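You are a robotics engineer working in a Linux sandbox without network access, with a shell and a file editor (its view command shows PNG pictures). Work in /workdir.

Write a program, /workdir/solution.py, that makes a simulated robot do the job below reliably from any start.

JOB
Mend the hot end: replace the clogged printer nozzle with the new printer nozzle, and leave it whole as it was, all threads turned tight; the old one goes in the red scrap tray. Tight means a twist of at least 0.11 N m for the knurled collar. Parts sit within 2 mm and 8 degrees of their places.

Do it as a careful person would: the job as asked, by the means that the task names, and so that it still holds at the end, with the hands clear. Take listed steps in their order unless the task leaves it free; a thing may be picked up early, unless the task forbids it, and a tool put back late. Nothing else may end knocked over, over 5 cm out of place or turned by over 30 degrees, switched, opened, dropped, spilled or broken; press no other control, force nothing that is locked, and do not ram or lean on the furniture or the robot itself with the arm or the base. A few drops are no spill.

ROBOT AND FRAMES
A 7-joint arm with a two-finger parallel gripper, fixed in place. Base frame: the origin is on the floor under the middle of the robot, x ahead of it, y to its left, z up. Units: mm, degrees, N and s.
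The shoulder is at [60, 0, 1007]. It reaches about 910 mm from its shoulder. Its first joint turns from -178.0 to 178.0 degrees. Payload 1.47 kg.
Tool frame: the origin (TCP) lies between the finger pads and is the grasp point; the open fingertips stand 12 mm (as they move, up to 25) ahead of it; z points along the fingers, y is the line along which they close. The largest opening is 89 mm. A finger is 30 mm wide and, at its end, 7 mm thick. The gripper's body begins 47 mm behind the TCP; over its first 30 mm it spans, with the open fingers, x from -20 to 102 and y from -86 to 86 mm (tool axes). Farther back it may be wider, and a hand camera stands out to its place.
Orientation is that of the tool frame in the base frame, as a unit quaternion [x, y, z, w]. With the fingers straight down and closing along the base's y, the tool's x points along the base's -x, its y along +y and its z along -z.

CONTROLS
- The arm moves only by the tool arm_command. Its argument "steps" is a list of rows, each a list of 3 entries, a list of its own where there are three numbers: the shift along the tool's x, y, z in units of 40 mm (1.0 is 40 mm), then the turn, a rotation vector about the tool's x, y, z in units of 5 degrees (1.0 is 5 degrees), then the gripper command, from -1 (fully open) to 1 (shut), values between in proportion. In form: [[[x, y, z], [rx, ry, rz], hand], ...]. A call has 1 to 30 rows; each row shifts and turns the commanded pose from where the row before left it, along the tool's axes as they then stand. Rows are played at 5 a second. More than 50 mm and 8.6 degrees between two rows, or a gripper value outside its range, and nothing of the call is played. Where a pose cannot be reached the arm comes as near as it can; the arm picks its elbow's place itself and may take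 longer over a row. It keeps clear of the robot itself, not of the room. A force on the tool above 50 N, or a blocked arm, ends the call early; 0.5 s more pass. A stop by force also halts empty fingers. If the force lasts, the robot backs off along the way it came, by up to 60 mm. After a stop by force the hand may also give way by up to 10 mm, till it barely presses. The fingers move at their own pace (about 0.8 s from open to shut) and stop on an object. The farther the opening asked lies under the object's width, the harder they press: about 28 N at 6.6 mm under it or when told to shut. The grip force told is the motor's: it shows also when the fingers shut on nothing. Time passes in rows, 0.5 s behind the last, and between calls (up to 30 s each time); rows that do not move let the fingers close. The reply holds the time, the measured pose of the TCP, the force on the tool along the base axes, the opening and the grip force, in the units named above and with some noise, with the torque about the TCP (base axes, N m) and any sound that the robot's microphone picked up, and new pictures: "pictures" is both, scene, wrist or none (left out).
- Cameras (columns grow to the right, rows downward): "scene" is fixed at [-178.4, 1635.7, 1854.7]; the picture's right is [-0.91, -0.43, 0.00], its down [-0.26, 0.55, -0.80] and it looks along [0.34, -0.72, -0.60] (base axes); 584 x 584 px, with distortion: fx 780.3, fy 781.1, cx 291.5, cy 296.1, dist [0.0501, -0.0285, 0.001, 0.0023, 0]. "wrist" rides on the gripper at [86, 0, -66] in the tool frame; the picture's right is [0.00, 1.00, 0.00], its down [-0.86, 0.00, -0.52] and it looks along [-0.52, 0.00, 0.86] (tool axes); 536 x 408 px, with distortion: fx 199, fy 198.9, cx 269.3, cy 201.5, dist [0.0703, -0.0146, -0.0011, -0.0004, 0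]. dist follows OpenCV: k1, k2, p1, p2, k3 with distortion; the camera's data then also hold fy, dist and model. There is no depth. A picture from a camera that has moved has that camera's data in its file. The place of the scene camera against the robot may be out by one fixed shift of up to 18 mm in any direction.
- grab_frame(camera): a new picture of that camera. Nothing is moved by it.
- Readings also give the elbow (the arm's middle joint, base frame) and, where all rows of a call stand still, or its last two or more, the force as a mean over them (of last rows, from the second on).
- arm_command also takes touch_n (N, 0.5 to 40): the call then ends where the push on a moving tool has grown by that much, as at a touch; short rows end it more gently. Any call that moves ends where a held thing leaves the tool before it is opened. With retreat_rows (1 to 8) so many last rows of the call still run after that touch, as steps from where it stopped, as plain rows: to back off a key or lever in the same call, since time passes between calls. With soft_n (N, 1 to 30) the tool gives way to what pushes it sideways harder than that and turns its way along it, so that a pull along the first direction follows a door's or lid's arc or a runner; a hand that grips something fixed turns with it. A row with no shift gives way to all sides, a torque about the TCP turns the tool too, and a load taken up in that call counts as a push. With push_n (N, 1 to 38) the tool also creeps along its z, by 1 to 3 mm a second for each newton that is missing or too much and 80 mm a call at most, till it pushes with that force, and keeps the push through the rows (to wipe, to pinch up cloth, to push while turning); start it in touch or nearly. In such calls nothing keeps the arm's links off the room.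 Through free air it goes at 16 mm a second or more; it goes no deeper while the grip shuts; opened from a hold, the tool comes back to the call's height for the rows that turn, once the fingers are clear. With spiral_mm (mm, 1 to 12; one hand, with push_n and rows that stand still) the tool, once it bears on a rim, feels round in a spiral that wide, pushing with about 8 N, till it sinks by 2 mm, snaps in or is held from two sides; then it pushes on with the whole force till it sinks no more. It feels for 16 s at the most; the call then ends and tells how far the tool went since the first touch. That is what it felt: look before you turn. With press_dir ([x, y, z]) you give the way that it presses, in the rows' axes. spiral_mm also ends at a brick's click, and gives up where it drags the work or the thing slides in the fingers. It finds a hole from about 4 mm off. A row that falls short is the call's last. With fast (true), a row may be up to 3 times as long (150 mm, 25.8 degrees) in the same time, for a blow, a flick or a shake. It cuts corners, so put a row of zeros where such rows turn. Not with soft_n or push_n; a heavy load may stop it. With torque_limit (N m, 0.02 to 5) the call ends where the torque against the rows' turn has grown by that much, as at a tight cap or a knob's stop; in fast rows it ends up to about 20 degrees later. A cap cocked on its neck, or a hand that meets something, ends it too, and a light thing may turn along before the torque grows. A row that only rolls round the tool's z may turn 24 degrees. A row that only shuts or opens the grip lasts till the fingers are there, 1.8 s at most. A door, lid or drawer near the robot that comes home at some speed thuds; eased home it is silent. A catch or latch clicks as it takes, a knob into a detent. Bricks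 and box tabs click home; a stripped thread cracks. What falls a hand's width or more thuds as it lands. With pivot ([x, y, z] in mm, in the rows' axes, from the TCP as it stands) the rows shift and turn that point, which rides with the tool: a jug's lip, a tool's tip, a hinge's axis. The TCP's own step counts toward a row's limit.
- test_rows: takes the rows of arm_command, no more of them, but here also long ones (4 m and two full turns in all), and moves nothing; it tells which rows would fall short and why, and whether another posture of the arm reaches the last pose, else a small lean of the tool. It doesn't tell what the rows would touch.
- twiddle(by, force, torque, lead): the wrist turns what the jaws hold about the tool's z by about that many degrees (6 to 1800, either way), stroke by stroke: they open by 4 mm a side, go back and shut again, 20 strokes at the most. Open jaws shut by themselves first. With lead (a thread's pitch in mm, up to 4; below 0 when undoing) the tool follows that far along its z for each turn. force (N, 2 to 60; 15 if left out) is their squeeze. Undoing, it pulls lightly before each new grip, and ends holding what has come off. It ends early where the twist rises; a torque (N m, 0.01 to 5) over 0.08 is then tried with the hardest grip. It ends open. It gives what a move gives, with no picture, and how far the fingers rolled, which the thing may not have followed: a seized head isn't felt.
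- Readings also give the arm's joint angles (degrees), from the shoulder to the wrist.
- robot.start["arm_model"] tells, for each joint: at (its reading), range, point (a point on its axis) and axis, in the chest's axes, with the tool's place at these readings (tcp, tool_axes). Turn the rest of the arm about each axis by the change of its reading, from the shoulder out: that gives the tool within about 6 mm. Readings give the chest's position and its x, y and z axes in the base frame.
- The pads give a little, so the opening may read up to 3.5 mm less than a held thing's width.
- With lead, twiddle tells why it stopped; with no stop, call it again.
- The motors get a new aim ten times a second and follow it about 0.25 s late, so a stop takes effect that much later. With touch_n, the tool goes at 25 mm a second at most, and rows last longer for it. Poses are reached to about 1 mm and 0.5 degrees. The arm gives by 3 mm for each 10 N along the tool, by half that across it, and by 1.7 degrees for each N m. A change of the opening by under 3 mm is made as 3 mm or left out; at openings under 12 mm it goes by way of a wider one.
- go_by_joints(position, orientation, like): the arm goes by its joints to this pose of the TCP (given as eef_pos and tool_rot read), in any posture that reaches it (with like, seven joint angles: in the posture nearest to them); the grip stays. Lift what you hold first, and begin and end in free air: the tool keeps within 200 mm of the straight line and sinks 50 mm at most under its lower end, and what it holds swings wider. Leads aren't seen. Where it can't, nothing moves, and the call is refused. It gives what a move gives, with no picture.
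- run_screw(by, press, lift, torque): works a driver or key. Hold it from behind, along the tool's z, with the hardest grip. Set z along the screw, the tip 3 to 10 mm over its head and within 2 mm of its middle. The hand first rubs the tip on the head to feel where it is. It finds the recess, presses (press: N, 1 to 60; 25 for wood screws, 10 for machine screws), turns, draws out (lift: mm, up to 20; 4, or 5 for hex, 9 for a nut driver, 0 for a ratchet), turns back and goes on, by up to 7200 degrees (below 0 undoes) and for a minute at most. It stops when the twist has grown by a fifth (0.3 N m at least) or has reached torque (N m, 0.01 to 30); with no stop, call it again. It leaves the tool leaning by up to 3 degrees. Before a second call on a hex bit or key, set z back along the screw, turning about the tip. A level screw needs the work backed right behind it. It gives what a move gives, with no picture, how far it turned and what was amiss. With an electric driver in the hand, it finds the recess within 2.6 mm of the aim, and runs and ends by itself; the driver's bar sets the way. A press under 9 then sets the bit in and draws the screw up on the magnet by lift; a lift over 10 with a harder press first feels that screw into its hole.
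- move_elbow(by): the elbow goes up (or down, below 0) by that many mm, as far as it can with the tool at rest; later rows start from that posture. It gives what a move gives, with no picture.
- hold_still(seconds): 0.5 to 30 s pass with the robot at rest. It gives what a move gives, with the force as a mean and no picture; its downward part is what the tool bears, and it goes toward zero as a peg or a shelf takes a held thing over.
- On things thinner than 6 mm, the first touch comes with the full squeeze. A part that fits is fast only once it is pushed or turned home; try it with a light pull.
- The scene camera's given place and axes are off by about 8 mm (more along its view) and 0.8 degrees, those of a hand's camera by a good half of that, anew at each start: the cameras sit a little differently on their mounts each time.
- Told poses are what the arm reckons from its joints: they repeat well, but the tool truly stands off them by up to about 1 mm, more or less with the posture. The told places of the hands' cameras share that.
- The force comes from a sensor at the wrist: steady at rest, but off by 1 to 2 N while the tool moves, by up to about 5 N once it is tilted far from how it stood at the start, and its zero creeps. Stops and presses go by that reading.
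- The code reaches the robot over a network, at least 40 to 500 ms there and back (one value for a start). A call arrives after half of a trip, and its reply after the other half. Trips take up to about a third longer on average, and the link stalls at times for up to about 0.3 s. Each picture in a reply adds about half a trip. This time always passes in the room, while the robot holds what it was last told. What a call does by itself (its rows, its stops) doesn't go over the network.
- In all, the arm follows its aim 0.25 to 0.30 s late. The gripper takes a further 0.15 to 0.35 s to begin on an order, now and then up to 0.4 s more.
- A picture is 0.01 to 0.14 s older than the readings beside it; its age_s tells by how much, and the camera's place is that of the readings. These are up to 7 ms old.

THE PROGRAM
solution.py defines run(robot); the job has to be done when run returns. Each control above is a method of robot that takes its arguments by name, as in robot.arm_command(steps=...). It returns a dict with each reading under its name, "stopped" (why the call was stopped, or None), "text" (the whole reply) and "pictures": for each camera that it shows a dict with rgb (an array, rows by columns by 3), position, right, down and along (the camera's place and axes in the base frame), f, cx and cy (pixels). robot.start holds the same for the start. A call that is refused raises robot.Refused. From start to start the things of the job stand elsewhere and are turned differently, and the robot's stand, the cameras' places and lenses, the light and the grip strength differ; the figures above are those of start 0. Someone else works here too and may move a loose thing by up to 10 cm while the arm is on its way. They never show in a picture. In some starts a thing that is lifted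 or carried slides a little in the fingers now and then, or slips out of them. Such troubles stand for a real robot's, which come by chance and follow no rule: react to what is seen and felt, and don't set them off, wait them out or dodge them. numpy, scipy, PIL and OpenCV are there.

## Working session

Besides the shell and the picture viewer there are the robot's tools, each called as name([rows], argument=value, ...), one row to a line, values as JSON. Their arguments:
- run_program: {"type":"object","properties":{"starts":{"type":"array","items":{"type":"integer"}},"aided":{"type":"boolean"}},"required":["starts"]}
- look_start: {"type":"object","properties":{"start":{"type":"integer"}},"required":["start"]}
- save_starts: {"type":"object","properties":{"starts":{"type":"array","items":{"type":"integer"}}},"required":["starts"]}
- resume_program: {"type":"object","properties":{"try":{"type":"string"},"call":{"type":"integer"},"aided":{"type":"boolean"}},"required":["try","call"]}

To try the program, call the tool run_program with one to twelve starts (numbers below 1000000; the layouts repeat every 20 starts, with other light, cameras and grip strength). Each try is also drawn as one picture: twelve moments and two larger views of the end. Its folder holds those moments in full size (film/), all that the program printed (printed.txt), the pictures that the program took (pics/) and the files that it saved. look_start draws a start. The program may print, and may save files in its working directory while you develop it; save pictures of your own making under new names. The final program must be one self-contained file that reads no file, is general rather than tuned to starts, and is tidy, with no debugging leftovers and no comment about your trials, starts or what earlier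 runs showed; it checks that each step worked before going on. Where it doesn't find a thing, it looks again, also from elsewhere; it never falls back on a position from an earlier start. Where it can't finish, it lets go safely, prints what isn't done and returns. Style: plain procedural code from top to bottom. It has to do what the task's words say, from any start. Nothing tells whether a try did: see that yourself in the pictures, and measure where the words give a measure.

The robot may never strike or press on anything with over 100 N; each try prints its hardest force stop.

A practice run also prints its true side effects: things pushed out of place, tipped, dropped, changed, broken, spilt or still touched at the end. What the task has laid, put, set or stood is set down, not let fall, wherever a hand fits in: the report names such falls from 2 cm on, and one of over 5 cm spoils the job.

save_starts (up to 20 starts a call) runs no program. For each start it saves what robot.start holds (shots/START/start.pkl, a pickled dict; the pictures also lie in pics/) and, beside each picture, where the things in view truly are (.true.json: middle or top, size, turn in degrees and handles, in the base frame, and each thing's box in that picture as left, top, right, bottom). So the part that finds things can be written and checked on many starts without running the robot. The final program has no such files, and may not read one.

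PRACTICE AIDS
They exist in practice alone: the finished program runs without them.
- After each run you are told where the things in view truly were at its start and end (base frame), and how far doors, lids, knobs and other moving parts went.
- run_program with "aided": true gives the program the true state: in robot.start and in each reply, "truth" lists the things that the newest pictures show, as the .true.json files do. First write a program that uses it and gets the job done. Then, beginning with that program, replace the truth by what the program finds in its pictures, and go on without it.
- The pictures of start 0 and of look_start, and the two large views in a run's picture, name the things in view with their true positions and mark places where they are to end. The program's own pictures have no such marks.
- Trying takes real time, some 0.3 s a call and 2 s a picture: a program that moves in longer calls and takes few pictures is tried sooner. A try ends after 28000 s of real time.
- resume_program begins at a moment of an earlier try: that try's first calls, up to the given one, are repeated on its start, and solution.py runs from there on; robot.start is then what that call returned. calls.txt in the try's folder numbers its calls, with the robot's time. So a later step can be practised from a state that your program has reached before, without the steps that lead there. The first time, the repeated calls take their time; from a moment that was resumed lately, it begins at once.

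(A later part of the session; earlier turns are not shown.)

run_program(starts=[1,2,5,7,8,9,12,14], aided=true)

```text
start 1: the program ran to its end; ended at 441 s after 155 calls; force stops 0; side effects: none; picture: runs/010_start1/film.png
truly, at the start (base frame, mm): new printer nozzle middle [123.0, 607.0, 756.0], turned -60.0 degrees; blue silicone sock middle [290.0, 573.0, 791.0], turned -45.0 degrees; orange cooling duct middle [290.0, 573.0, 798.0], turned -45.0 degrees; clogged printer nozzle middle [290.0, 573.0, 793.0], turned -45.0 degrees; red scrap tray top [414.0, 300.0, 734.0], turned -41.0 degrees; nozzle stand middle [113.0, 764.0, 748.0], turned -45.0 degrees; red scrap tray middle [414.0, 300.0, 741.0], turned -41.0 degrees
truly, at the end (base frame, mm): new printer nozzle middle [290.0, 573.0, 793.0], turned -60.0 degrees; blue silicone sock middle [290.0, 573.0, 791.0], turned -45.0 degrees; orange cooling duct middle [290.0, 573.0, 798.0], turned -45.0 degrees; nozzle stand middle [113.0, 764.0, 748.0], turned -45.0 degrees; hot end leaflet middle [256.0, 870.0, 850.0], turned -43.0 degrees; control unit leaflet middle [577.0, 598.0, 863.0], turned 135.0 degrees; red scrap tray middle [414.0, 300.0, 741.0], turned -41.0 degrees
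hand [ 1.1 -0.2 24.8]
move [290. 573. 840.] [290.2, 573.2, 840.4] hd -45.0 j7 -52.2 F [-0.3, 0.6, 0.0] gap 47.7 27.1 t 413.4
   TRUE duct held [290.0, 573.0, 815.0] -45.0 0 in hand [ 0.  -0.2 25.4]
move [290. 573. 815.] [290.4, 572.6, 830.6] hd -45.0 j7 -51.9 F [-0.5, 0.6, 0.0] gap 47.7 27.7 t 416.4 stopped in row 11: the force on the tool changed by as much as was asked; the commanded po
grip 70 [290.4, 572.7, 830.9] hd -45.0 j7 -51.9 F [-0.4, 0.5, 0.1] gap 69.6 0.0 t 417.8
move [290. 573. 850.] [290.2, 572.4, 850.4] hd -45.0 j7 -52.5 F [-0.5, 0.4, -0.1] gap 69.6 0.0 t 419.3
   TRUE duct set [290.0, 573.0, 799.0] -45.0 0 in hand [ 0.6  0.4 51.4]
grip 21 [290.1, 572.4, 850.3] hd -45.0 j7 -52.5 F [-0.5, 0.5, 0.0] gap 21.6 0.1 t 421.0
move [290. 573. 830.] [290.1, 572.7, 841.7] hd -45.0 j7 -52.3 F [-0.3, 0.6, 0.8] gap 21.6 0.1 t 423.3 stopped in row 9: the force on the tool changed by as much as was asked; the commanded pos
move [289.9 572.7 840.2] [290.2, 572.8, 841.6] hd -45.0 j7 -52.3 F [-0.2, 0.7, 2.5] gap 21.6 0.1 t 424.5
move [289.8 572.5 838.7] [290.0, 572.8, 841.6] hd -45.0 j7 -52.1 F [0.4, 0.3, 5.1] gap 21.6 0.1 t 425.7
move [289.8 572.1 837.2] [290.0, 572.6, 841.6] hd -45.0 j7 -52.2 F [0.1, 1.0, 6.3] gap 21.6 0.0 t 426.9
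move [289.7 571.9 835.7] [290.0, 572.7, 841.5] hd -45.0 j7 -52.2 F [-0.1, 0.1, 9.0] gap 21.6 0.0 t 428.1
move [289.6 571.6 834.2] [290.1, 572.8, 841.5] hd -45.0 j7 -52.1 F [-0.4, -0.8, 10.6] gap 21.6 0.0 t 429.3
move [289.5 571.1 832.7] [290.3, 573.0, 841.5] hd -45.2 j7 -52.1 F [-0.8, -2.1, 13.8] gap 21.6 0.7 t 430.5
move [289.3 570.5 831.2] [290.2, 572.7, 841.4] hd -45.2 j7 -52.1 F [-0.4, -0.6, 14.5] gap 21.6 0.9 t 431.7
move [289.2 570.1 829.7] [290.2, 572.8, 841.4] hd -45.2 j7 -52.0 F [-0.7, -1.7, 17.3] gap 21.6 0.6 t 432.9
move [289.  569.5 828.2] [289.7, 572.2, 841.0] hd -45.2 j7 -51.9 F [-1.3, -2.8, 18.5] gap 21.6 0.9 t 434.8
move [288.8 568.8 826.7] [289.6, 572.0, 841.0] hd -45.2 j7 -51.9 F [-1.6, -2.4, 19.8] gap 21.6 1.6 t 436.0
move [288.5 568.2 825.2] [289.4, 571.5, 840.1] hd -45.2 j7 -51.7 F [-1.3, -2.6, 21.3] gap 21.6 1.1 t 437.2 heard: snap
move [288.5 568.2 855. ] [288.6, 567.6, 855.0] hd -45.2 j7 -52.4 F [-0.4, 0.5, 0.4] gap 21.1 0.0 t 438.1
move [290. 573. 845.] [290.3, 572.4, 844.8] hd -45.2 j7 -52.2 F [-0.3, 0.5, 0.2] gap 21.1 0.0 t 439.5
   TRUE duct seated [290.0, 573.0, 798.0] -45.0 0 in hand [ 0.6  0.1 46.8]
move [290. 573. 900.] [290.0, 572.7, 900.0] hd -45.2 j7 -53.7 F [-0.4, 0.4, -0.1] gap 21.1 0.1 t 440.5

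start 2: the program ran to its end; ended at 173 s after 66 calls; force stops 0; side effects: none; picture: runs/010_start2/film.png
truly, at the start (base frame, mm): new printer nozzle middle [36.0, 774.0, 756.0], turned -121.0 degrees; blue silicone sock middle [43.0, 679.0, 791.0], turned -45.0 degrees; orange cooling duct middle [43.0, 679.0, 798.0], turned -45.0 degrees; clogged printer nozzle middle [43.0, 679.0, 793.0], turned -45.0 degrees; red scrap tray top [214.0, 480.0, 734.0], turned -43.0 degrees; red scrap tray middle [214.0, 480.0, 741.0], turned -43.0 degrees; control unit leaflet middle [330.0, 704.0, 863.0], turned 135.0 degrees; skate bearing middle [440.0, 295.0, 750.0], turned -101.0 degrees; yellow axle pin middle [378.0, 203.0, 745.0], turned -45.0 degrees; skate bearing middle [472.0, 263.0, 750.0], turned -101.0 degrees
truly, at the end (base frame, mm): new printer nozzle middle [36.0, 774.0, 756.0], turned -121.0 degrees; blue silicone sock middle [92.0, 572.0, 744.0], turned -52.0 degrees; knurled collar middle [43.0, 679.0, 796.0], turned -44.0 degrees; orange cooling duct middle [-23.0, 558.0, 748.0], turned -45.0 degrees; clogged printer nozzle middle [42.0, 679.0, 793.0], turned 12.0 degrees; red scrap tray top [214.0, 480.0, 734.0], turned -43.0 degrees; nozzle stand middle [-134.0, 870.0, 748.0], turned -45.0 degrees; red scrap tray middle [214.0, 480.0, 741.0], turned -43.0 degrees; control unit leaflet middle [330.0, 704.0, 863.0], turned 135.0 degrees; hot end leaflet middle [39.0, 1008.0, 850.0], turned -48.0 degrees; power supply middle [347.0, 983.0, 758.0], turned 135.0 degrees
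 758. ] [90.9, 574.8, 765.1] hd -21.7 j7 -80.1 F [0.7, -0.4, -0.1] gap 36.0 16.8 t 103.5 stopped in row 4: the force on the tool changed by as much as was asked; the commanded pos
grip 60 [90.9, 575.0, 765.4] hd -21.7 j7 -80.1 F [0.8, -0.5, -0.2] gap 60.0 0.0 t 105.0
  OFF [38.1 19.7 -0.4]
move [ 60.7 555.3 796. ] [98.8, 575.0, 795.6] hd -21.7 j7 -80.3 F [0.4, -0.2, -0.4] gap 60.0 0.0 t 107.2
   TRUE sock laid [92.0, 572.0, 744.0] -52.0 0 in hand [-7.  -1.6 51.6]
  OFF [57.7 17.2 -3.3]
move [ 60.7 555.3 880. ] [118.4, 572.5, 876.7] hd -21.7 j7 -81.0 F [0.7, -0.3, -0.5] gap 60.0 0.0 t 108.8
  OFF [12.2 -0.4 14.6]
move [ 43. 679. 880.] [55.2, 678.6, 894.6] hd -21.7 j7 -70.2 F [0.6, -0.4, -0.5] gap 60.0 0.1 t 110.7
grip 42 [54.8, 678.4, 894.8] hd -21.7 j7 -70.2 F [0.6, -0.4, -0.5] gap 42.0 0.1 t 112.1
  OFF [ 3.4  0.1 15.9]
move [ 43. 679. 845.] [46.4, 679.1, 860.9] hd -21.7 j7 -70.0 F [0.7, -0.2, -0.2] gap 42.0 0.1 t 114.0
   TRUE collar seated [43.0, 679.0, 796.0] -45.0 0 in hand [-12.1   3.3  63.8]
  OFF [-2.8  0.6 16.4]
move [ 43.  679.  817.5] [40.2, 679.6, 833.9] hd -21.7 j7 -69.8 F [0.7, -0.1, -0.1] gap 42.0 0.1 t 116.4
   TRUE collar seated [43.0, 679.0, 796.0] -45.0 0 in hand [-11.6   3.1  36.1]
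tw [49.1, 679.0, 842.9] hd -9.2 j7 -78.3 F [1.1, -0.6, 0.5] gap 0.0 22.8 t 158.4 fingers rolled: -408.0 strokes: 4 stopped: the grip shut on nothing
move [ 49.1 679.  842.9] [49.0, 679.1, 843.0] hd -9.2 j7 -78.3 F [1.3, -0.3, -0.3] gap 20.0 0.0 t 160.6
   TRUE collar gripped [43.0, 679.0, 796.0] -44.0 0 in hand [-6.  -0.1 47. ]
move [ 49.1 679.  865. ] [48.6, 679.8, 865.3] hd -9.0 j7 -78.1 F [0.9, -0.2, -0.6] gap 20.0 0.1 t 162.4
move [ 43. 679. 865.] [42.8, 679.9, 864.7] hd -45.2 j7 -36.3 F [0.6, -0.1, -0.4] gap 20.0 0.1 t 164.4
move [ 43. 679. 880.] [43.0, 679.0, 879.7] hd -45.0 j7 -36.5 F [0.3, -0.1, -0.5] gap 20.0 0.0 t 166.1
   TRUE collar held [43.0, 679.0, 796.0] -44.0 0 in hand [ 0.  -0.4 83.7]
LOST collar held
grip 60 [43.0, 678.9, 879.5] hd -45.0 j7 -36.5 F [0.4, 0.0, -0.4] gap 60.0 0.0 t 167.9
move [ 43. 679. 900.] [42.9, 679.0, 898.3] hd -45.0 j7 -36.8 F [0.4, 0.0, -0.6] gap 60.0 0.0 t 169.0
move [ 43. 679. 900.] [42.8, 679.2, 899.3] hd -45.0 j7 -36.8 F [0.2, -0.2, -0.3] gap 60.0 0.2 t 170.6
   TRUE collar lost [43.0, 679.0, 796.0] -44.0 0 in hand [ -0.3  -0.5 103.3]
move [ 43. 679. 870.] [43.0, 678.9, 869.0] hd -45.0 j7 -36.5 F [0.4, -0.1, -0.5] gap 60.0 0.1 t 172.6
   TRUE collar lost [43.0, 679.0, 796.0] -44.0 0 in hand [-0.  -0.2 73. ]
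'lost'

start 5: the program ran to its end; ended at 463 s after 155 calls; force stops 0; side effects: none; picture: runs/010_start5/film.png
truly, at the start (base frame, mm): new printer nozzle middle [576.0, 496.0, 756.0], turned 75.0 degrees; blue silicone sock middle [573.0, 361.0, 791.0], turned -45.0 degrees; orange cooling duct middle [573.0, 361.0, 798.0], turned -45.0 degrees; clogged printer nozzle middle [573.0, 361.0, 793.0], turned -45.0 degrees; red scrap tray top [689.0, 210.0, 734.0], turned -76.0 degrees; nozzle stand middle [396.0, 551.0, 748.0], turned -45.0 degrees
truly, at the end (base frame, mm): new printer nozzle middle [573.0, 361.0, 793.0], turned -13.0 degrees; blue silicone sock middle [573.0, 361.0, 791.0], turned -47.0 degrees; orange cooling duct middle [573.0, 361.0, 798.0], turned -45.0 degrees; red scrap tray middle [689.0, 210.0, 741.0], turned -76.0 degrees; nozzle stand middle [396.0, 551.0, 748.0], turned -45.0 degrees; control unit leaflet middle [860.0, 386.0, 863.0], turned 135.0 degrees; hot end leaflet middle [586.0, 686.0, 850.0], turned -45.0 degrees
5.] [572.5, 361.0, 865.5] hd 135.2 j7 77.4 F [0.1, 0.6, 0.1] gap 47.6 27.6 t 435.2
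   TRUE duct held [572.0, 361.0, 840.0] -45.0 0 in hand [-0.5  0.3 25.5]
move [573. 361. 840.] [572.7, 361.2, 840.8] hd 135.2 j7 77.3 F [0.4, 0.5, 0.1] gap 47.6 28.1 t 437.3
   TRUE duct held [573.0, 361.0, 815.0] -45.0 0 in hand [ 0.3 -0.  25.8]
move [573. 361. 815.] [573.0, 360.7, 830.7] hd 135.2 j7 77.2 F [0.4, 0.1, -0.1] gap 47.6 27.2 t 440.3 stopped in row 11: the force on the tool changed by as much as was asked; the commanded po
grip 70 [573.0, 360.7, 830.9] hd 135.2 j7 77.2 F [0.0, 0.5, 0.1] gap 69.4 0.1 t 441.6
move [573. 361. 850.] [572.9, 360.7, 850.3] hd 135.2 j7 77.3 F [0.0, 0.5, -0.1] gap 69.4 0.3 t 443.2
   TRUE duct set [573.0, 360.0, 799.0] -45.0 0 in hand [ 0.3  0.4 51.3]
grip 21 [572.9, 360.7, 850.3] hd 135.2 j7 77.3 F [0.1, 0.6, 0.0] gap 20.7 0.0 t 444.8
move [573. 361. 830.] [573.6, 361.0, 841.9] hd 135.2 j7 77.3 F [0.0, 0.2, 0.8] gap 20.7 0.2 t 447.1 stopped in row 8: the force on the tool changed by as much as was asked; the commanded pos
move [572.8 360.8 840.4] [573.2, 360.9, 841.8] hd 135.2 j7 77.3 F [-0.2, 0.2, 3.4] gap 20.7 0.2 t 448.4
move [572.5 360.7 838.9] [573.1, 360.9, 841.8] hd 135.2 j7 77.3 F [0.3, 0.4, 4.4] gap 20.7 0.1 t 449.6
move [572.3 360.5 837.4] [573.1, 361.0, 841.8] hd 135.2 j7 77.3 F [0.3, 0.2, 5.6] gap 20.7 0.5 t 450.9
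move [572.1 360.3 835.9] [573.3, 361.2, 841.7] hd 135.2 j7 77.2 F [-0.7, -0.4, 8.4] gap 21.1 0.2 t 452.1
move [571.7 360.1 834.4] [573.3, 361.1, 841.7] hd 135.2 j7 77.2 F [-0.1, 0.0, 9.4] gap 21.1 0.8 t 453.4
move [571.5 359.9 832.9] [573.4, 361.2, 841.7] hd 135.3 j7 77.2 F [-1.1, -0.7, 12.1] gap 21.1 0.9 t 454.7
move [571.1 359.6 831.4] [573.2, 361.0, 841.6] hd 135.2 j7 77.2 F [-0.2, 0.0, 12.9] gap 21.1 1.1 t 455.9
move [570.8 359.4 829.9] [573.2, 361.0, 841.5] hd 135.3 j7 77.2 F [-1.0, -0.8, 15.7] gap 21.1 0.4 t 457.2
move [570.5 359.1 828.4] [573.2, 361.1, 841.5] hd 135.3 j7 77.2 F [-1.7, -1.2, 17.2] gap 21.1 0.9 t 458.5
move [570.  358.8 826.9] [572.6, 360.5, 840.5] hd 135.3 j7 77.1 F [-1.9, -0.5, 18.4] gap 21.4 1.7 t 459.7 heard: snap
move [570.  358.8 855. ] [568.9, 358.6, 853.9] hd 135.2 j7 77.4 F [0.2, 0.8, 0.0] gap 20.7 0.1 t 460.8
move [573. 361. 845.] [572.7, 360.7, 845.2] hd 135.2 j7 77.3 F [-0.1, 0.5, 0.1] gap 20.7 0.0 t 462.2
   TRUE duct seated [573.0, 361.0, 798.0] -45.0 0 in hand [-0.2 -0.4 47.2]
move [573. 361. 900.] [572.6, 360.9, 899.0] hd 135.2 j7 77.7 F [-0.1, 0.5, -0.5] gap 20.7 0.0 t 463.4

start 7: the program ran to its end; ended at 472 s after 149 calls; force stops 0; side effects: none; picture: runs/010_start7/film.png
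truly, at the start (base frame, mm): new printer nozzle middle [423.0, 384.0, 756.0], turned -67.0 degrees; blue silicone sock middle [460.0, 300.0, 791.0], turned -90.0 degrees; orange cooling duct middle [460.0, 300.0, 798.0], turned -90.0 degrees; clogged printer nozzle middle [460.0, 300.0, 793.0], turned -90.0 degrees; red scrap tray top [455.0, 119.0, 734.0], turned -65.0 degrees
truly, at the end (base frame, mm): new printer nozzle middle [460.0, 300.0, 793.0], turned -68.0 degrees; blue silicone sock middle [461.0, 300.0, 791.0], turned -90.0 degrees; orange cooling duct middle [460.0, 300.0, 798.0], turned -90.0 degrees; clogged printer nozzle middle [456.0, 119.0, 760.0], turned -92.0 degrees; red scrap tray top [455.0, 119.0, 734.0], turned -65.0 degrees; red scrap tray middle [455.0, 119.0, 741.0], turned -65.0 degrees; nozzle stand middle [470.0, 560.0, 748.0], turned -90.0 degrees; control unit leaflet middle [681.0, 115.0, 863.0], turned 90.0 degrees; hot end leaflet middle [659.0, 535.0, 850.0], turned -94.0 degrees
334.8, 301.5, 879.6] hd -90.1 j7 -45.1 F [0.0, -0.1, -0.2] gap 47.5 27.8 t 441.1
   TRUE duct held [335.0, 301.0, 855.0] -90.0 0 in hand [-0.5  0.2 24.6]
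move [460. 300. 880.] [460.5, 299.9, 879.4] hd -90.2 j7 -48.2 F [-0.1, -0.1, -0.1] gap 47.5 28.0 t 443.1
move [460. 300. 865.] [459.5, 299.9, 864.9] hd -90.2 j7 -47.5 F [-0.3, -0.3, -0.4] gap 47.5 27.6 t 444.7
   TRUE duct held [460.0, 299.0, 841.0] -94.0 0 in hand [-0.9  0.5 23.9]
move [460. 300. 840.] [459.8, 300.2, 840.2] hd -90.2 j7 -46.3 F [-0.1, -0.1, -0.2] gap 47.5 26.9 t 446.9
   TRUE duct held [460.0, 299.0, 816.0] -94.0 0 in hand [-1.2  0.2 24.2]
move [460. 300. 815.] [459.7, 300.5, 831.1] hd -90.2 j7 -45.8 F [-0.2, -0.3, 0.9] gap 47.5 27.6 t 449.7 stopped in row 10: the force on the tool changed by as much as was asked; the commanded po
grip 70 [459.7, 300.5, 831.1] hd -90.2 j7 -45.9 F [-0.2, 0.1, 0.1] gap 70.3 0.1 t 451.1
move [460. 300. 850.] [460.1, 300.1, 849.9] hd -90.2 j7 -46.8 F [-0.2, -0.1, 0.0] gap 70.3 0.1 t 452.9
   TRUE duct set [460.0, 300.0, 799.0] -90.0 0 in hand [-0.1 -0.1 50.9]
grip 21 [460.1, 300.1, 849.9] hd -90.2 j7 -46.8 F [-0.1, 0.0, -0.1] gap 20.9 0.1 t 454.9
move [460. 300. 830.] [459.8, 300.3, 841.5] hd -90.2 j7 -46.4 F [-0.1, -0.1, 0.4] gap 20.9 0.3 t 457.2 stopped in row 8: the force on the tool changed by as much as was asked; the commanded pos
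move [459.8 299.8 840. ] [460.1, 300.2, 841.4] hd -90.2 j7 -46.5 F [-0.2, 0.4, 3.6] gap 20.9 0.5 t 458.6
move [459.5 299.7 838.5] [459.9, 300.1, 841.4] hd -90.2 j7 -46.4 F [0.3, -0.1, 5.1] gap 20.9 0.3 t 460.0
move [459.3 299.5 837. ] [459.9, 300.3, 841.4] hd -90.1 j7 -46.4 F [-0.1, -0.4, 6.7] gap 20.9 0.2 t 461.4
move [459.1 299.3 835.5] [460.0, 300.4, 841.3] hd -90.1 j7 -46.4 F [-1.3, -1.5, 10.4] gap 20.9 0.6 t 462.8
move [458.7 298.9 834. ] [460.2, 300.3, 841.3] hd -90.1 j7 -46.4 F [-1.2, -0.9, 11.8] gap 20.9 0.4 t 464.2
move [458.3 298.7 832.5] [460.2, 300.3, 841.1] hd -90.1 j7 -46.4 F [-2.9, -1.9, 15.5] gap 21.3 0.0 t 465.7
move [457.7 298.3 831. ] [459.9, 300.1, 840.5] hd -90.1 j7 -46.3 F [-1.1, -0.9, 15.2] gap 21.3 0.8 t 467.1 heard: snap
move [457.7 298.3 855. ] [457.3, 298.4, 855.2] hd -90.1 j7 -47.2 F [-0.1, -0.3, -0.1] gap 20.9 0.1 t 468.2
move [460. 300. 845.] [459.5, 299.6, 844.5] hd -90.1 j7 -46.6 F [0.1, -0.1, -0.1] gap 20.9 0.0 t 469.9
   TRUE duct seated [460.0, 300.0, 798.0] -90.0 0 in hand [ 0.4  0.5 46.5]
move [460. 300. 900.] [459.7, 299.7, 900.4] hd -90.0 j7 -49.1 F [0.1, -0.1, -0.1] gap 20.9 0.1 t 471.4

start 8: the program ran to its end; ended at 474 s after 164 calls; force stops 0; side effects: none; picture: runs/010_start8/film.png
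truly, at the start (base frame, mm): new printer nozzle middle [530.0, 652.0, 756.0], turned 96.0 degrees; blue silicone sock middle [460.0, 400.0, 791.0], turned -90.0 degrees; orange cooling duct middle [460.0, 400.0, 798.0], turned -90.0 degrees; clogged printer nozzle middle [460.0, 400.0, 793.0], turned -90.0 degrees; red scrap tray top [502.0, 152.0, 734.0], turned -70.0 degrees; red scrap tray middle [502.0, 152.0, 741.0], turned -70.0 degrees; skate bearing middle [470.0, -152.0, 750.0], turned -146.0 degrees; yellow axle pin middle [361.0, -174.0, 745.0], turned -90.0 degrees
truly, at the end (base frame, mm): new printer nozzle middle [460.0, 400.0, 793.0], turned 133.0 degrees; blue silicone sock middle [460.0, 401.0, 791.0], turned -80.0 degrees; orange cooling duct middle [450.0, 390.0, 796.0], turned 157.0 degrees; clogged printer nozzle middle [503.0, 152.0, 760.0], turned -90.0 degrees; red scrap tray top [502.0, 152.0, 734.0], turned -70.0 degrees; nozzle stand middle [470.0, 660.0, 748.0], turned -90.0 degrees; hot end leaflet middle [646.0, 629.0, 850.0], turned -90.0 degrees; red scrap tray middle [502.0, 152.0, 741.0], turned -70.0 degrees; control unit leaflet middle [681.0, 215.0, 863.0], turned 90.0 degrees
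] gap 20.3 0.4 t 448.0
  OFF [ 2.6  5.1 -0.1]
move [459.2 399.2 843.4] [461.8, 404.3, 843.3] hd -89.5 j7 -36.7 F [0.1, 0.1, -0.1] gap 20.3 0.2 t 449.3
  OFF [ 2.6  5.2 -0.8]
move [459.  398.9 841.9] [461.6, 404.1, 841.1] hd -89.5 j7 -36.6 F [-0.1, 0.2, -0.2] gap 20.3 0.2 t 450.6
  OFF [ 2.   6.2 -0.2]
move [458.7 398.7 840.4] [460.7, 404.9, 840.2] hd -89.5 j7 -36.5 F [0.2, 0.0, -0.1] gap 20.3 0.0 t 451.9
  OFF [ 2.   5.5 -1. ]
move [458.5 398.5 838.9] [460.5, 404.0, 837.9] hd -89.5 j7 -36.5 F [0.1, 0.2, 0.0] gap 20.3 0.0 t 453.2
  OFF [ 2.2  5.6 -0.6]
move [458.3 398.3 837.4] [460.5, 403.9, 836.8] hd -89.5 j7 -36.5 F [0.1, 0.2, 0.0] gap 20.3 0.3 t 454.4
  OFF [ 2.3  5.9 -0.6]
move [458.1 398.1 835.9] [460.4, 404.0, 835.3] hd -89.5 j7 -36.4 F [0.0, 0.1, 0.2] gap 20.3 0.1 t 455.7
  OFF [ 2.3  5.4 -0.2]
move [457.9 397.9 834.4] [460.2, 403.3, 834.2] hd -89.5 j7 -36.4 F [0.0, 0.3, -0.2] gap 20.3 0.4 t 457.0
  OFF [ 2.7  5.6 -0.5]
move [457.6 397.7 832.9] [460.3, 403.3, 832.4] hd -89.5 j7 -36.4 F [0.2, 0.3, -0.1] gap 20.3 0.6 t 458.3
  OFF [ 2.6  5.1 -0.8]
move [457.4 397.5 831.4] [460.0, 402.6, 830.6] hd -89.5 j7 -36.3 F [0.2, 0.2, 0.0] gap 20.3 0.4 t 459.6
  OFF [2.8 5.5 0.4]
move [457.2 397.3 829.9] [460.0, 402.8, 830.3] hd -89.5 j7 -36.4 F [-0.4, -0.2, 2.2] gap 20.3 0.4 t 460.9
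move [457.  397.1 828.4] [460.0, 402.9, 830.2] hd -89.5 j7 -36.3 F [-0.8, -0.8, 4.2] gap 20.3 0.1 t 462.1
move [456.6 396.8 826.9] [460.0, 402.9, 830.2] hd -89.5 j7 -36.4 F [-0.9, -0.2, 6.8] gap 20.7 0.6 t 463.4
move [456.3 396.5 825.4] [459.9, 402.9, 830.1] hd -89.7 j7 -36.3 F [-0.2, -1.1, 8.3] gap 20.7 0.7 t 464.7
move [456.1 396.1 823.9] [460.0, 402.9, 830.1] hd -89.7 j7 -36.2 F [-1.2, -2.4, 11.6] gap 20.7 0.0 t 466.0
move [455.7 395.6 822.4] [459.9, 402.9, 830.1] hd -89.7 j7 -36.2 F [-0.8, -1.2, 12.6] gap 20.7 1.2 t 467.3
move [455.4 395.2 820.9] [459.6, 402.9, 830.2] hd -89.6 j7 -36.2 F [-0.6, -0.6, 15.2] gap 20.7 1.2 t 468.5
move [455.1 394.9 819.4] [459.6, 402.9, 830.2] hd -89.7 j7 -36.2 F [-1.3, -1.1, 16.7] gap 20.7 1.4 t 469.8
  OFF [ 2.5  5.5 -0.5]
move [455.1 394.9 855. ] [457.6, 400.4, 854.5] hd -89.5 j7 -37.1 F [0.5, 0.1, -0.1] gap 20.3 0.2 t 471.1
  OFF [ 2.7  5.3 -0.4]
move [460. 400. 845.] [462.7, 405.3, 844.6] hd -89.5 j7 -36.7 F [0.2, 0.2, 0.0] gap 20.3 0.1 t 472.6
   TRUE duct seated [450.0, 390.0, 796.0] 157.0 99 in hand [-15.1 -12.9  48.6]
  OFF [ 1.6  5.2 -1. ]
move [460. 400. 900.] [461.6, 405.2, 899.0] hd -89.5 j7 -38.1 F [0.3, 0.2, -0.5] gap 20.3 0.0 t 473.7

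start 9: the program ran to its end; ended at 90 s after 43 calls; force stops 0; side effects: none; picture: runs/010_start9/film.png
truly, at the start (base frame, mm): new printer nozzle middle [78.0, 427.0, 756.0], turned -32.0 degrees; blue silicone sock middle [149.0, 573.0, 791.0], turned -45.0 degrees; orange cooling duct middle [149.0, 573.0, 798.0], turned -45.0 degrees; clogged printer nozzle middle [149.0, 573.0, 793.0], turned -45.0 degrees; red scrap tray top [254.0, 327.0, 734.0], turned -17.0 degrees; skate bearing middle [546.0, 189.0, 750.0], turned -101.0 degrees; yellow axle pin middle [484.0, 96.0, 745.0], turned -45.0 degrees; red scrap tray middle [254.0, 327.0, 741.0], turned -17.0 degrees; skate bearing middle [578.0, 157.0, 750.0], turned -101.0 degrees; yellow axle pin middle [517.0, 64.0, 745.0], turned -45.0 degrees; pin board middle [516.0, 64.0, 736.0], turned -45.0 degrees; bearing stand middle [594.0, 141.0, 741.0], turned -45.0 degrees; skate bearing middle [611.0, 124.0, 750.0], turned -102.0 degrees; yellow axle pin middle [549.0, 31.0, 745.0], turned -45.0 degrees; skate bearing middle [642.0, 93.0, 751.0], turned -45.0 degrees; turntable leaflet middle [738.0, 292.0, 863.0], turned -45.0 degrees
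truly, at the end (base frame, mm): new printer nozzle middle [78.0, 427.0, 756.0], turned -32.0 degrees; blue silicone sock middle [139.0, 454.0, 748.0], turned -21.0 degrees; knurled collar middle [149.0, 573.0, 796.0], turned -45.0 degrees; orange cooling duct middle [39.0, 633.0, 748.0], turned -45.0 degrees; clogged printer nozzle middle [149.0, 573.0, 793.0], turned -45.0 degrees; red scrap tray top [254.0, 327.0, 734.0], turned -17.0 degrees; red scrap tray middle [254.0, 327.0, 741.0], turned -17.0 degrees; control unit leaflet middle [436.0, 598.0, 863.0], turned 135.0 degrees; nozzle stand middle [-28.0, 764.0, 748.0], turned -45.0 degrees; hot end leaflet middle [116.0, 858.0, 850.0], turned -44.0 degrees
 [ 39.4 633.1 765. ] [39.1, 632.8, 773.2] hd -45.0 j7 -31.1 F [0.0, -0.1, 0.1] gap 47.7 27.5 t 61.9 stopped in row 9: the force on the tool changed by as much as was asked; the commanded pos
grip 70 [39.1, 632.9, 773.2] hd -45.0 j7 -31.1 F [-0.3, -0.2, 0.0] gap 69.5 0.0 t 63.5
move [ 39.4 633.1 803. ] [38.9, 632.4, 802.8] hd -45.0 j7 -31.7 F [0.5, -0.2, -0.2] gap 69.5 0.1 t 65.4
   TRUE duct laid [39.0, 633.0, 748.0] -45.0 0 in hand [ 0.5  0.5 54.8]
move [ 39.4 633.1 880. ] [39.4, 632.4, 880.1] hd -45.0 j7 -33.2 F [0.2, -0.5, -0.3] gap 69.5 0.1 t 66.9
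move [149. 573. 880.] [148.1, 572.7, 881.0] hd -45.0 j7 -44.6 F [0.4, -0.1, -0.1] gap 69.5 0.0 t 68.7
grip 55 [148.5, 572.8, 880.7] hd -45.1 j7 -44.6 F [0.2, -0.1, -0.3] gap 54.4 0.1 t 70.0
move [149. 573. 845.] [148.6, 572.7, 845.0] hd -45.1 j7 -43.5 F [0.4, -0.4, -0.2] gap 54.4 0.0 t 71.8
   TRUE sock seated [149.0, 573.0, 791.0] -45.0 0 in hand [ 0.   0.5 54. ]
move [149. 573. 812.] [148.4, 572.5, 812.2] hd -45.1 j7 -42.4 F [0.3, 0.0, 0.2] gap 54.4 0.0 t 74.0
   TRUE sock seated [149.0, 573.0, 791.0] -45.0 0 in hand [-0.   0.8 21.2]
grip 30 [148.6, 572.6, 812.3] hd -45.1 j7 -42.4 F [0.5, 0.3, 0.2] gap 35.9 27.3 t 76.3
move [149. 573. 812.] [148.6, 572.6, 812.3] hd -45.1 j7 -42.4 F [0.4, 0.2, 0.1] gap 35.9 27.0 t 77.9
   TRUE sock gripped [148.0, 572.0, 791.0] -45.0 1 in hand [ 0.  -0.9 21.3]
move [149. 573. 865.] [148.0, 572.7, 865.4] hd -45.1 j7 -43.9 F [0.2, -0.4, -0.4] gap 35.9 27.3 t 80.6
move [149. 573. 880.] [148.2, 572.6, 880.4] hd -45.1 j7 -44.3 F [0.7, -0.2, 0.0] gap 35.9 27.0 t 82.2
   TRUE sock held [148.0, 572.0, 859.0] -45.0 0 in hand [-0.3 -0.6 21.4]
move [166.7 449.3 880. ] [165.7, 448.6, 880.5] hd -45.0 j7 -55.7 F [0.0, -0.4, 0.0] gap 29.6 0.1 t 84.0 heard: thud stopped in row 6: the held thing left the tool; the commanded pose is now the measured one
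   TRUE sock held [139.0, 454.0, 748.0] -21.0 90 in hand [ 22.1 -15.7 132.5]
LOST sock held
grip 60 [165.7, 448.4, 880.4] hd -45.0 j7 -55.6 F [0.3, -0.5, -0.2] gap 59.6 0.1 t 85.7
move [165.7 448.6 900. ] [165.5, 448.0, 900.3] hd -45.0 j7 -56.7 F [0.5, -0.1, 0.4] gap 59.2 0.0 t 86.7
move [165.7 448.6 900. ] [165.7, 447.9, 900.2] hd -45.1 j7 -56.7 F [0.4, -0.2, -0.3] gap 59.6 0.0 t 88.2
   TRUE sock lost [139.0, 454.0, 748.0] -21.0 90 in hand [ 22.9 -15.2 152.2]
move [139. 454. 870.] [138.8, 454.3, 870.2] hd -45.1 j7 -51.3 F [0.6, 0.0, -0.2] gap 59.6 0.1 t 90.2
   TRUE sock lost [139.0, 454.0, 748.0] -21.0 90 in hand [ -0.5  -0.5 122.2]
'lost'

start 12: the program ran to its end; ended at 473 s after 163 calls; force stops 0; side effects: none; picture: runs/010_start12/film.png
truly, at the start (base frame, mm): new printer nozzle middle [10.0, 548.0, 756.0], turned -146.0 degrees; blue silicone sock middle [150.0, 560.0, 791.0], turned 0.0 degrees; orange cooling duct middle [150.0, 560.0, 798.0], turned 0.0 degrees; clogged printer nozzle middle [150.0, 560.0, 793.0], turned 0.0 degrees; red scrap tray top [431.0, 482.0, 734.0], turned 17.0 degrees
truly, at the end (base frame, mm): new printer nozzle middle [150.0, 560.0, 793.0], turned -146.0 degrees; blue silicone sock middle [150.0, 560.0, 791.0], turned 0.0 degrees; orange cooling duct middle [150.0, 560.0, 798.0], turned 0.0 degrees; clogged printer nozzle middle [431.0, 483.0, 760.0], turned 0.0 degrees; red scrap tray top [431.0, 482.0, 734.0], turned 17.0 degrees; nozzle stand middle [-110.0, 570.0, 748.0], turned 0.0 degrees; control unit leaflet middle [335.0, 781.0, 863.0], turned -180.0 degrees; red scrap tray middle [431.0, 482.0, 741.0], turned 17.0 degrees; hot end leaflet middle [-75.0, 797.0, 850.0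], turned -2.0 degrees
gap 47.5 27.4 t 442.6
   TRUE duct held [151.0, 433.0, 854.0] 0.0 0 in hand [ 0.9  0.4 25.6]
move [150. 560. 880.] [150.2, 560.3, 879.7] hd 179.9 j7 87.2 F [-0.1, 0.3, 0.1] gap 47.5 27.8 t 444.4
move [150. 560. 865.] [150.6, 559.6, 864.6] hd 179.9 j7 87.5 F [-0.3, 0.3, 0.3] gap 47.5 27.7 t 445.9
   TRUE duct held [151.0, 560.0, 839.0] 0.0 0 in hand [ 0.3 -0.4 25.6]
move [150. 560. 840.] [150.1, 560.4, 840.1] hd 179.9 j7 88.2 F [0.1, 0.1, 0.6] gap 47.5 27.3 t 447.9
   TRUE duct held [151.0, 560.0, 815.0] 0.0 0 in hand [ 0.9  0.4 25.1]
move [150. 560. 815.] [149.3, 559.7, 830.4] hd 179.9 j7 88.3 F [-1.4, 1.0, 0.3] gap 47.5 27.5 t 450.6 stopped in row 10: the force on the tool changed by as much as was asked; the commanded po
grip 70 [150.1, 559.3, 831.4] hd 179.9 j7 88.2 F [-0.2, 0.1, 0.5] gap 69.5 0.0 t 452.1
move [150. 560. 850.] [150.3, 559.5, 850.5] hd 179.9 j7 87.7 F [-0.4, 0.2, 0.3] gap 69.5 0.1 t 453.9
   TRUE duct set [150.0, 560.0, 799.0] 0.0 0 in hand [-0.3 -0.4 51.5]
grip 21 [150.3, 559.5, 850.4] hd 179.9 j7 87.7 F [-0.2, 0.2, 0.2] gap 21.3 0.0 t 455.6
move [150. 560. 830.] [150.3, 560.3, 841.6] hd 179.9 j7 87.9 F [-0.4, 0.1, 1.2] gap 21.7 0.8 t 458.1 stopped in row 9: the force on the tool changed by as much as was asked; the commanded pos
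move [150.  559.7 840.1] [150.2, 560.3, 841.6] hd 179.9 j7 88.0 F [0.1, 0.4, 3.8] gap 21.3 0.0 t 459.4
move [150.  559.4 838.6] [150.3, 560.1, 841.5] hd 179.9 j7 87.9 F [-0.7, 0.5, 4.8] gap 21.3 0.0 t 460.7
move [149.9 559.2 837.1] [150.1, 560.4, 841.5] hd 179.9 j7 88.0 F [0.0, -0.2, 6.4] gap 21.7 0.2 t 462.0
move [149.9 558.9 835.6] [150.3, 560.7, 841.5] hd 179.9 j7 88.0 F [-0.5, -0.7, 9.5] gap 21.7 0.9 t 463.4
move [149.8 558.5 834.1] [150.4, 560.7, 841.4] hd 179.9 j7 88.0 F [-0.6, -0.9, 10.8] gap 21.7 0.5 t 464.7
move [149.8 558.  832.6] [150.5, 560.8, 841.3] hd 179.9 j7 88.1 F [-0.3, -2.0, 14.1] gap 21.7 1.2 t 466.0
move [149.7 557.5 831.1] [150.4, 560.6, 841.2] hd 179.9 j7 88.1 F [0.1, -2.1, 15.1] gap 21.7 1.4 t 467.3
move [149.7 556.9 829.6] [150.2, 559.9, 840.5] hd 179.9 j7 88.1 F [-0.5, -1.5, 16.1] gap 22.0 0.9 t 468.6 heard: snap
move [149.7 556.9 855. ] [149.9, 556.3, 854.4] hd 179.9 j7 87.6 F [-0.3, 0.3, 0.6] gap 21.3 0.1 t 469.7
move [150. 560. 845.] [150.4, 559.9, 845.0] hd 179.9 j7 87.9 F [-0.5, 0.3, 0.2] gap 21.3 0.0 t 471.2
   TRUE duct seated [150.0, 560.0, 798.0] 0.0 0 in hand [-0.4 -0.  47. ]
move [150. 560. 900.] [150.2, 559.7, 900.1] hd 179.9 j7 86.7 F [-0.3, 0.1, 0.2] gap 21.3 0.1 t 472.4

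start 14: the program ran to its end; ended at 471 s after 151 calls; force stops 0; side effects: none; picture: runs/010_start14/film.png
truly, at the start (base frame, mm): new printer nozzle middle [532.0, -394.0, 756.0], turned 125.0 degrees; blue silicone sock middle [350.0, -460.0, 791.0], turned -180.0 degrees; orange cooling duct middle [350.0, -460.0, 798.0], turned -180.0 degrees; clogged printer nozzle middle [350.0, -460.0, 793.0], turned -180.0 degrees; red scrap tray top [49.0, -423.0, 734.0], turned -169.0 degrees; red scrap tray middle [49.0, -423.0, 741.0], turned -169.0 degrees
truly, at the end (base frame, mm): new printer nozzle middle [350.0, -460.0, 793.0], turned 125.0 degrees; blue silicone sock middle [350.0, -461.0, 791.0], turned 180.0 degrees; orange cooling duct middle [350.0, -460.0, 798.0], turned 180.0 degrees; clogged printer nozzle middle [49.0, -424.0, 760.0], turned -179.0 degrees; red scrap tray top [49.0, -423.0, 734.0], turned -169.0 degrees; nozzle stand middle [610.0, -470.0, 748.0], turned -180.0 degrees; control unit leaflet middle [165.0, -681.0, 863.0], turned 0.0 degrees; hot end leaflet middle [575.0, -701.0, 850.0], turned -178.0 degrees; red scrap tray middle [49.0, -423.0, 741.0], turned -169.0 degrees
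ve [ 350. -460.  880.] [350.0, -459.9, 880.3] hd 179.8 j7 -60.9 F [0.4, 0.2, -0.2] gap 48.0 27.6 t 441.1
move [ 350. -460.  865.] [350.1, -460.1, 865.0] hd 179.8 j7 -61.2 F [0.3, -0.5, 0.2] gap 48.0 27.5 t 442.6
   TRUE duct held [349.0, -460.0, 840.0] 180.0 1 in hand [-1.1 -0.1 25. ]
move [ 350. -460.  840.] [349.9, -459.8, 839.8] hd 179.8 j7 -61.6 F [0.1, -0.1, 0.0] gap 48.0 27.6 t 444.6
   TRUE duct held [349.0, -460.0, 815.0] 180.0 1 in hand [-0.9  0.2 24.8]
move [ 350. -460.  815.] [350.8, -460.2, 824.1] hd 179.9 j7 -61.9 F [0.0, 0.7, 1.6] gap 48.0 27.2 t 448.6 stopped in row 16: the force on the tool changed by as much as was asked; the commanded po
grip 70 [350.7, -460.0, 823.1] hd 179.9 j7 -61.9 F [0.4, 0.2, -0.2] gap 69.6 0.0 t 450.1
move [ 350. -460.  850.] [350.0, -459.9, 849.6] hd 179.9 j7 -61.5 F [0.2, 0.0, -0.2] gap 69.6 0.1 t 452.1
   TRUE duct set [350.0, -460.0, 799.0] -180.0 0 in hand [ 0.  -0.  50.6]
grip 21 [350.0, -459.9, 849.5] hd 179.9 j7 -61.5 F [0.2, 0.1, 0.0] gap 20.4 0.1 t 453.7
move [ 350. -460.  830.] [350.3, -460.3, 841.4] hd 179.9 j7 -61.6 F [0.4, 0.1, 0.5] gap 20.8 0.3 t 456.0 stopped in row 8: the force on the tool changed by as much as was asked; the commanded pos
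move [ 349.8 -459.7  839.9] [350.2, -460.0, 841.3] hd 179.9 j7 -61.6 F [0.3, -0.4, 3.2] gap 20.4 0.0 t 457.4
move [ 349.7 -459.6  838.4] [350.4, -460.1, 841.3] hd 179.8 j7 -61.6 F [-0.2, 0.0, 5.0] gap 20.8 0.5 t 458.7
move [ 349.4 -459.3  836.9] [350.4, -460.1, 841.2] hd 179.8 j7 -61.6 F [-0.5, 0.6, 6.5] gap 20.8 0.3 t 460.0
move [ 349.2 -459.   835.4] [350.4, -460.3, 841.2] hd 179.9 j7 -61.7 F [-0.2, 1.9, 9.8] gap 20.8 1.5 t 461.3
move [ 348.9 -458.5  833.9] [350.3, -460.2, 841.1] hd 179.9 j7 -61.7 F [0.1, 1.1, 10.5] gap 20.8 0.8 t 462.7
move [ 348.7 -458.1  832.4] [350.3, -460.2, 841.0] hd 179.9 j7 -61.7 F [-0.8, 2.2, 14.1] gap 20.8 0.9 t 464.0
move [ 348.4 -457.6  830.9] [350.2, -460.0, 840.9] hd 179.9 j7 -61.7 F [-0.6, 1.8, 14.8] gap 20.8 1.0 t 465.3
move [ 348.1 -457.2  829.4] [350.1, -459.7, 840.0] hd 179.9 j7 -61.7 F [-0.4, 1.8, 16.6] gap 20.8 1.4 t 466.7 heard: snap
move [ 348.1 -457.2  855. ] [347.6, -456.9, 854.3] hd 179.9 j7 -61.4 F [-0.2, 0.0, -0.1] gap 20.4 0.0 t 467.7
move [ 350. -460.  845.] [350.0, -459.4, 844.7] hd 179.9 j7 -61.6 F [0.4, 0.4, 0.4] gap 20.4 0.0 t 469.3
   TRUE duct seated [350.0, -460.0, 798.0] 180.0 0 in hand [ 0.   0.5 46.7]
move [ 350. -460.  900.] [349.9, -458.8, 899.3] hd 179.8 j7 -60.6 F [0.4, 0.0, 0.2] gap 20.4 0.1 t 470.5
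```

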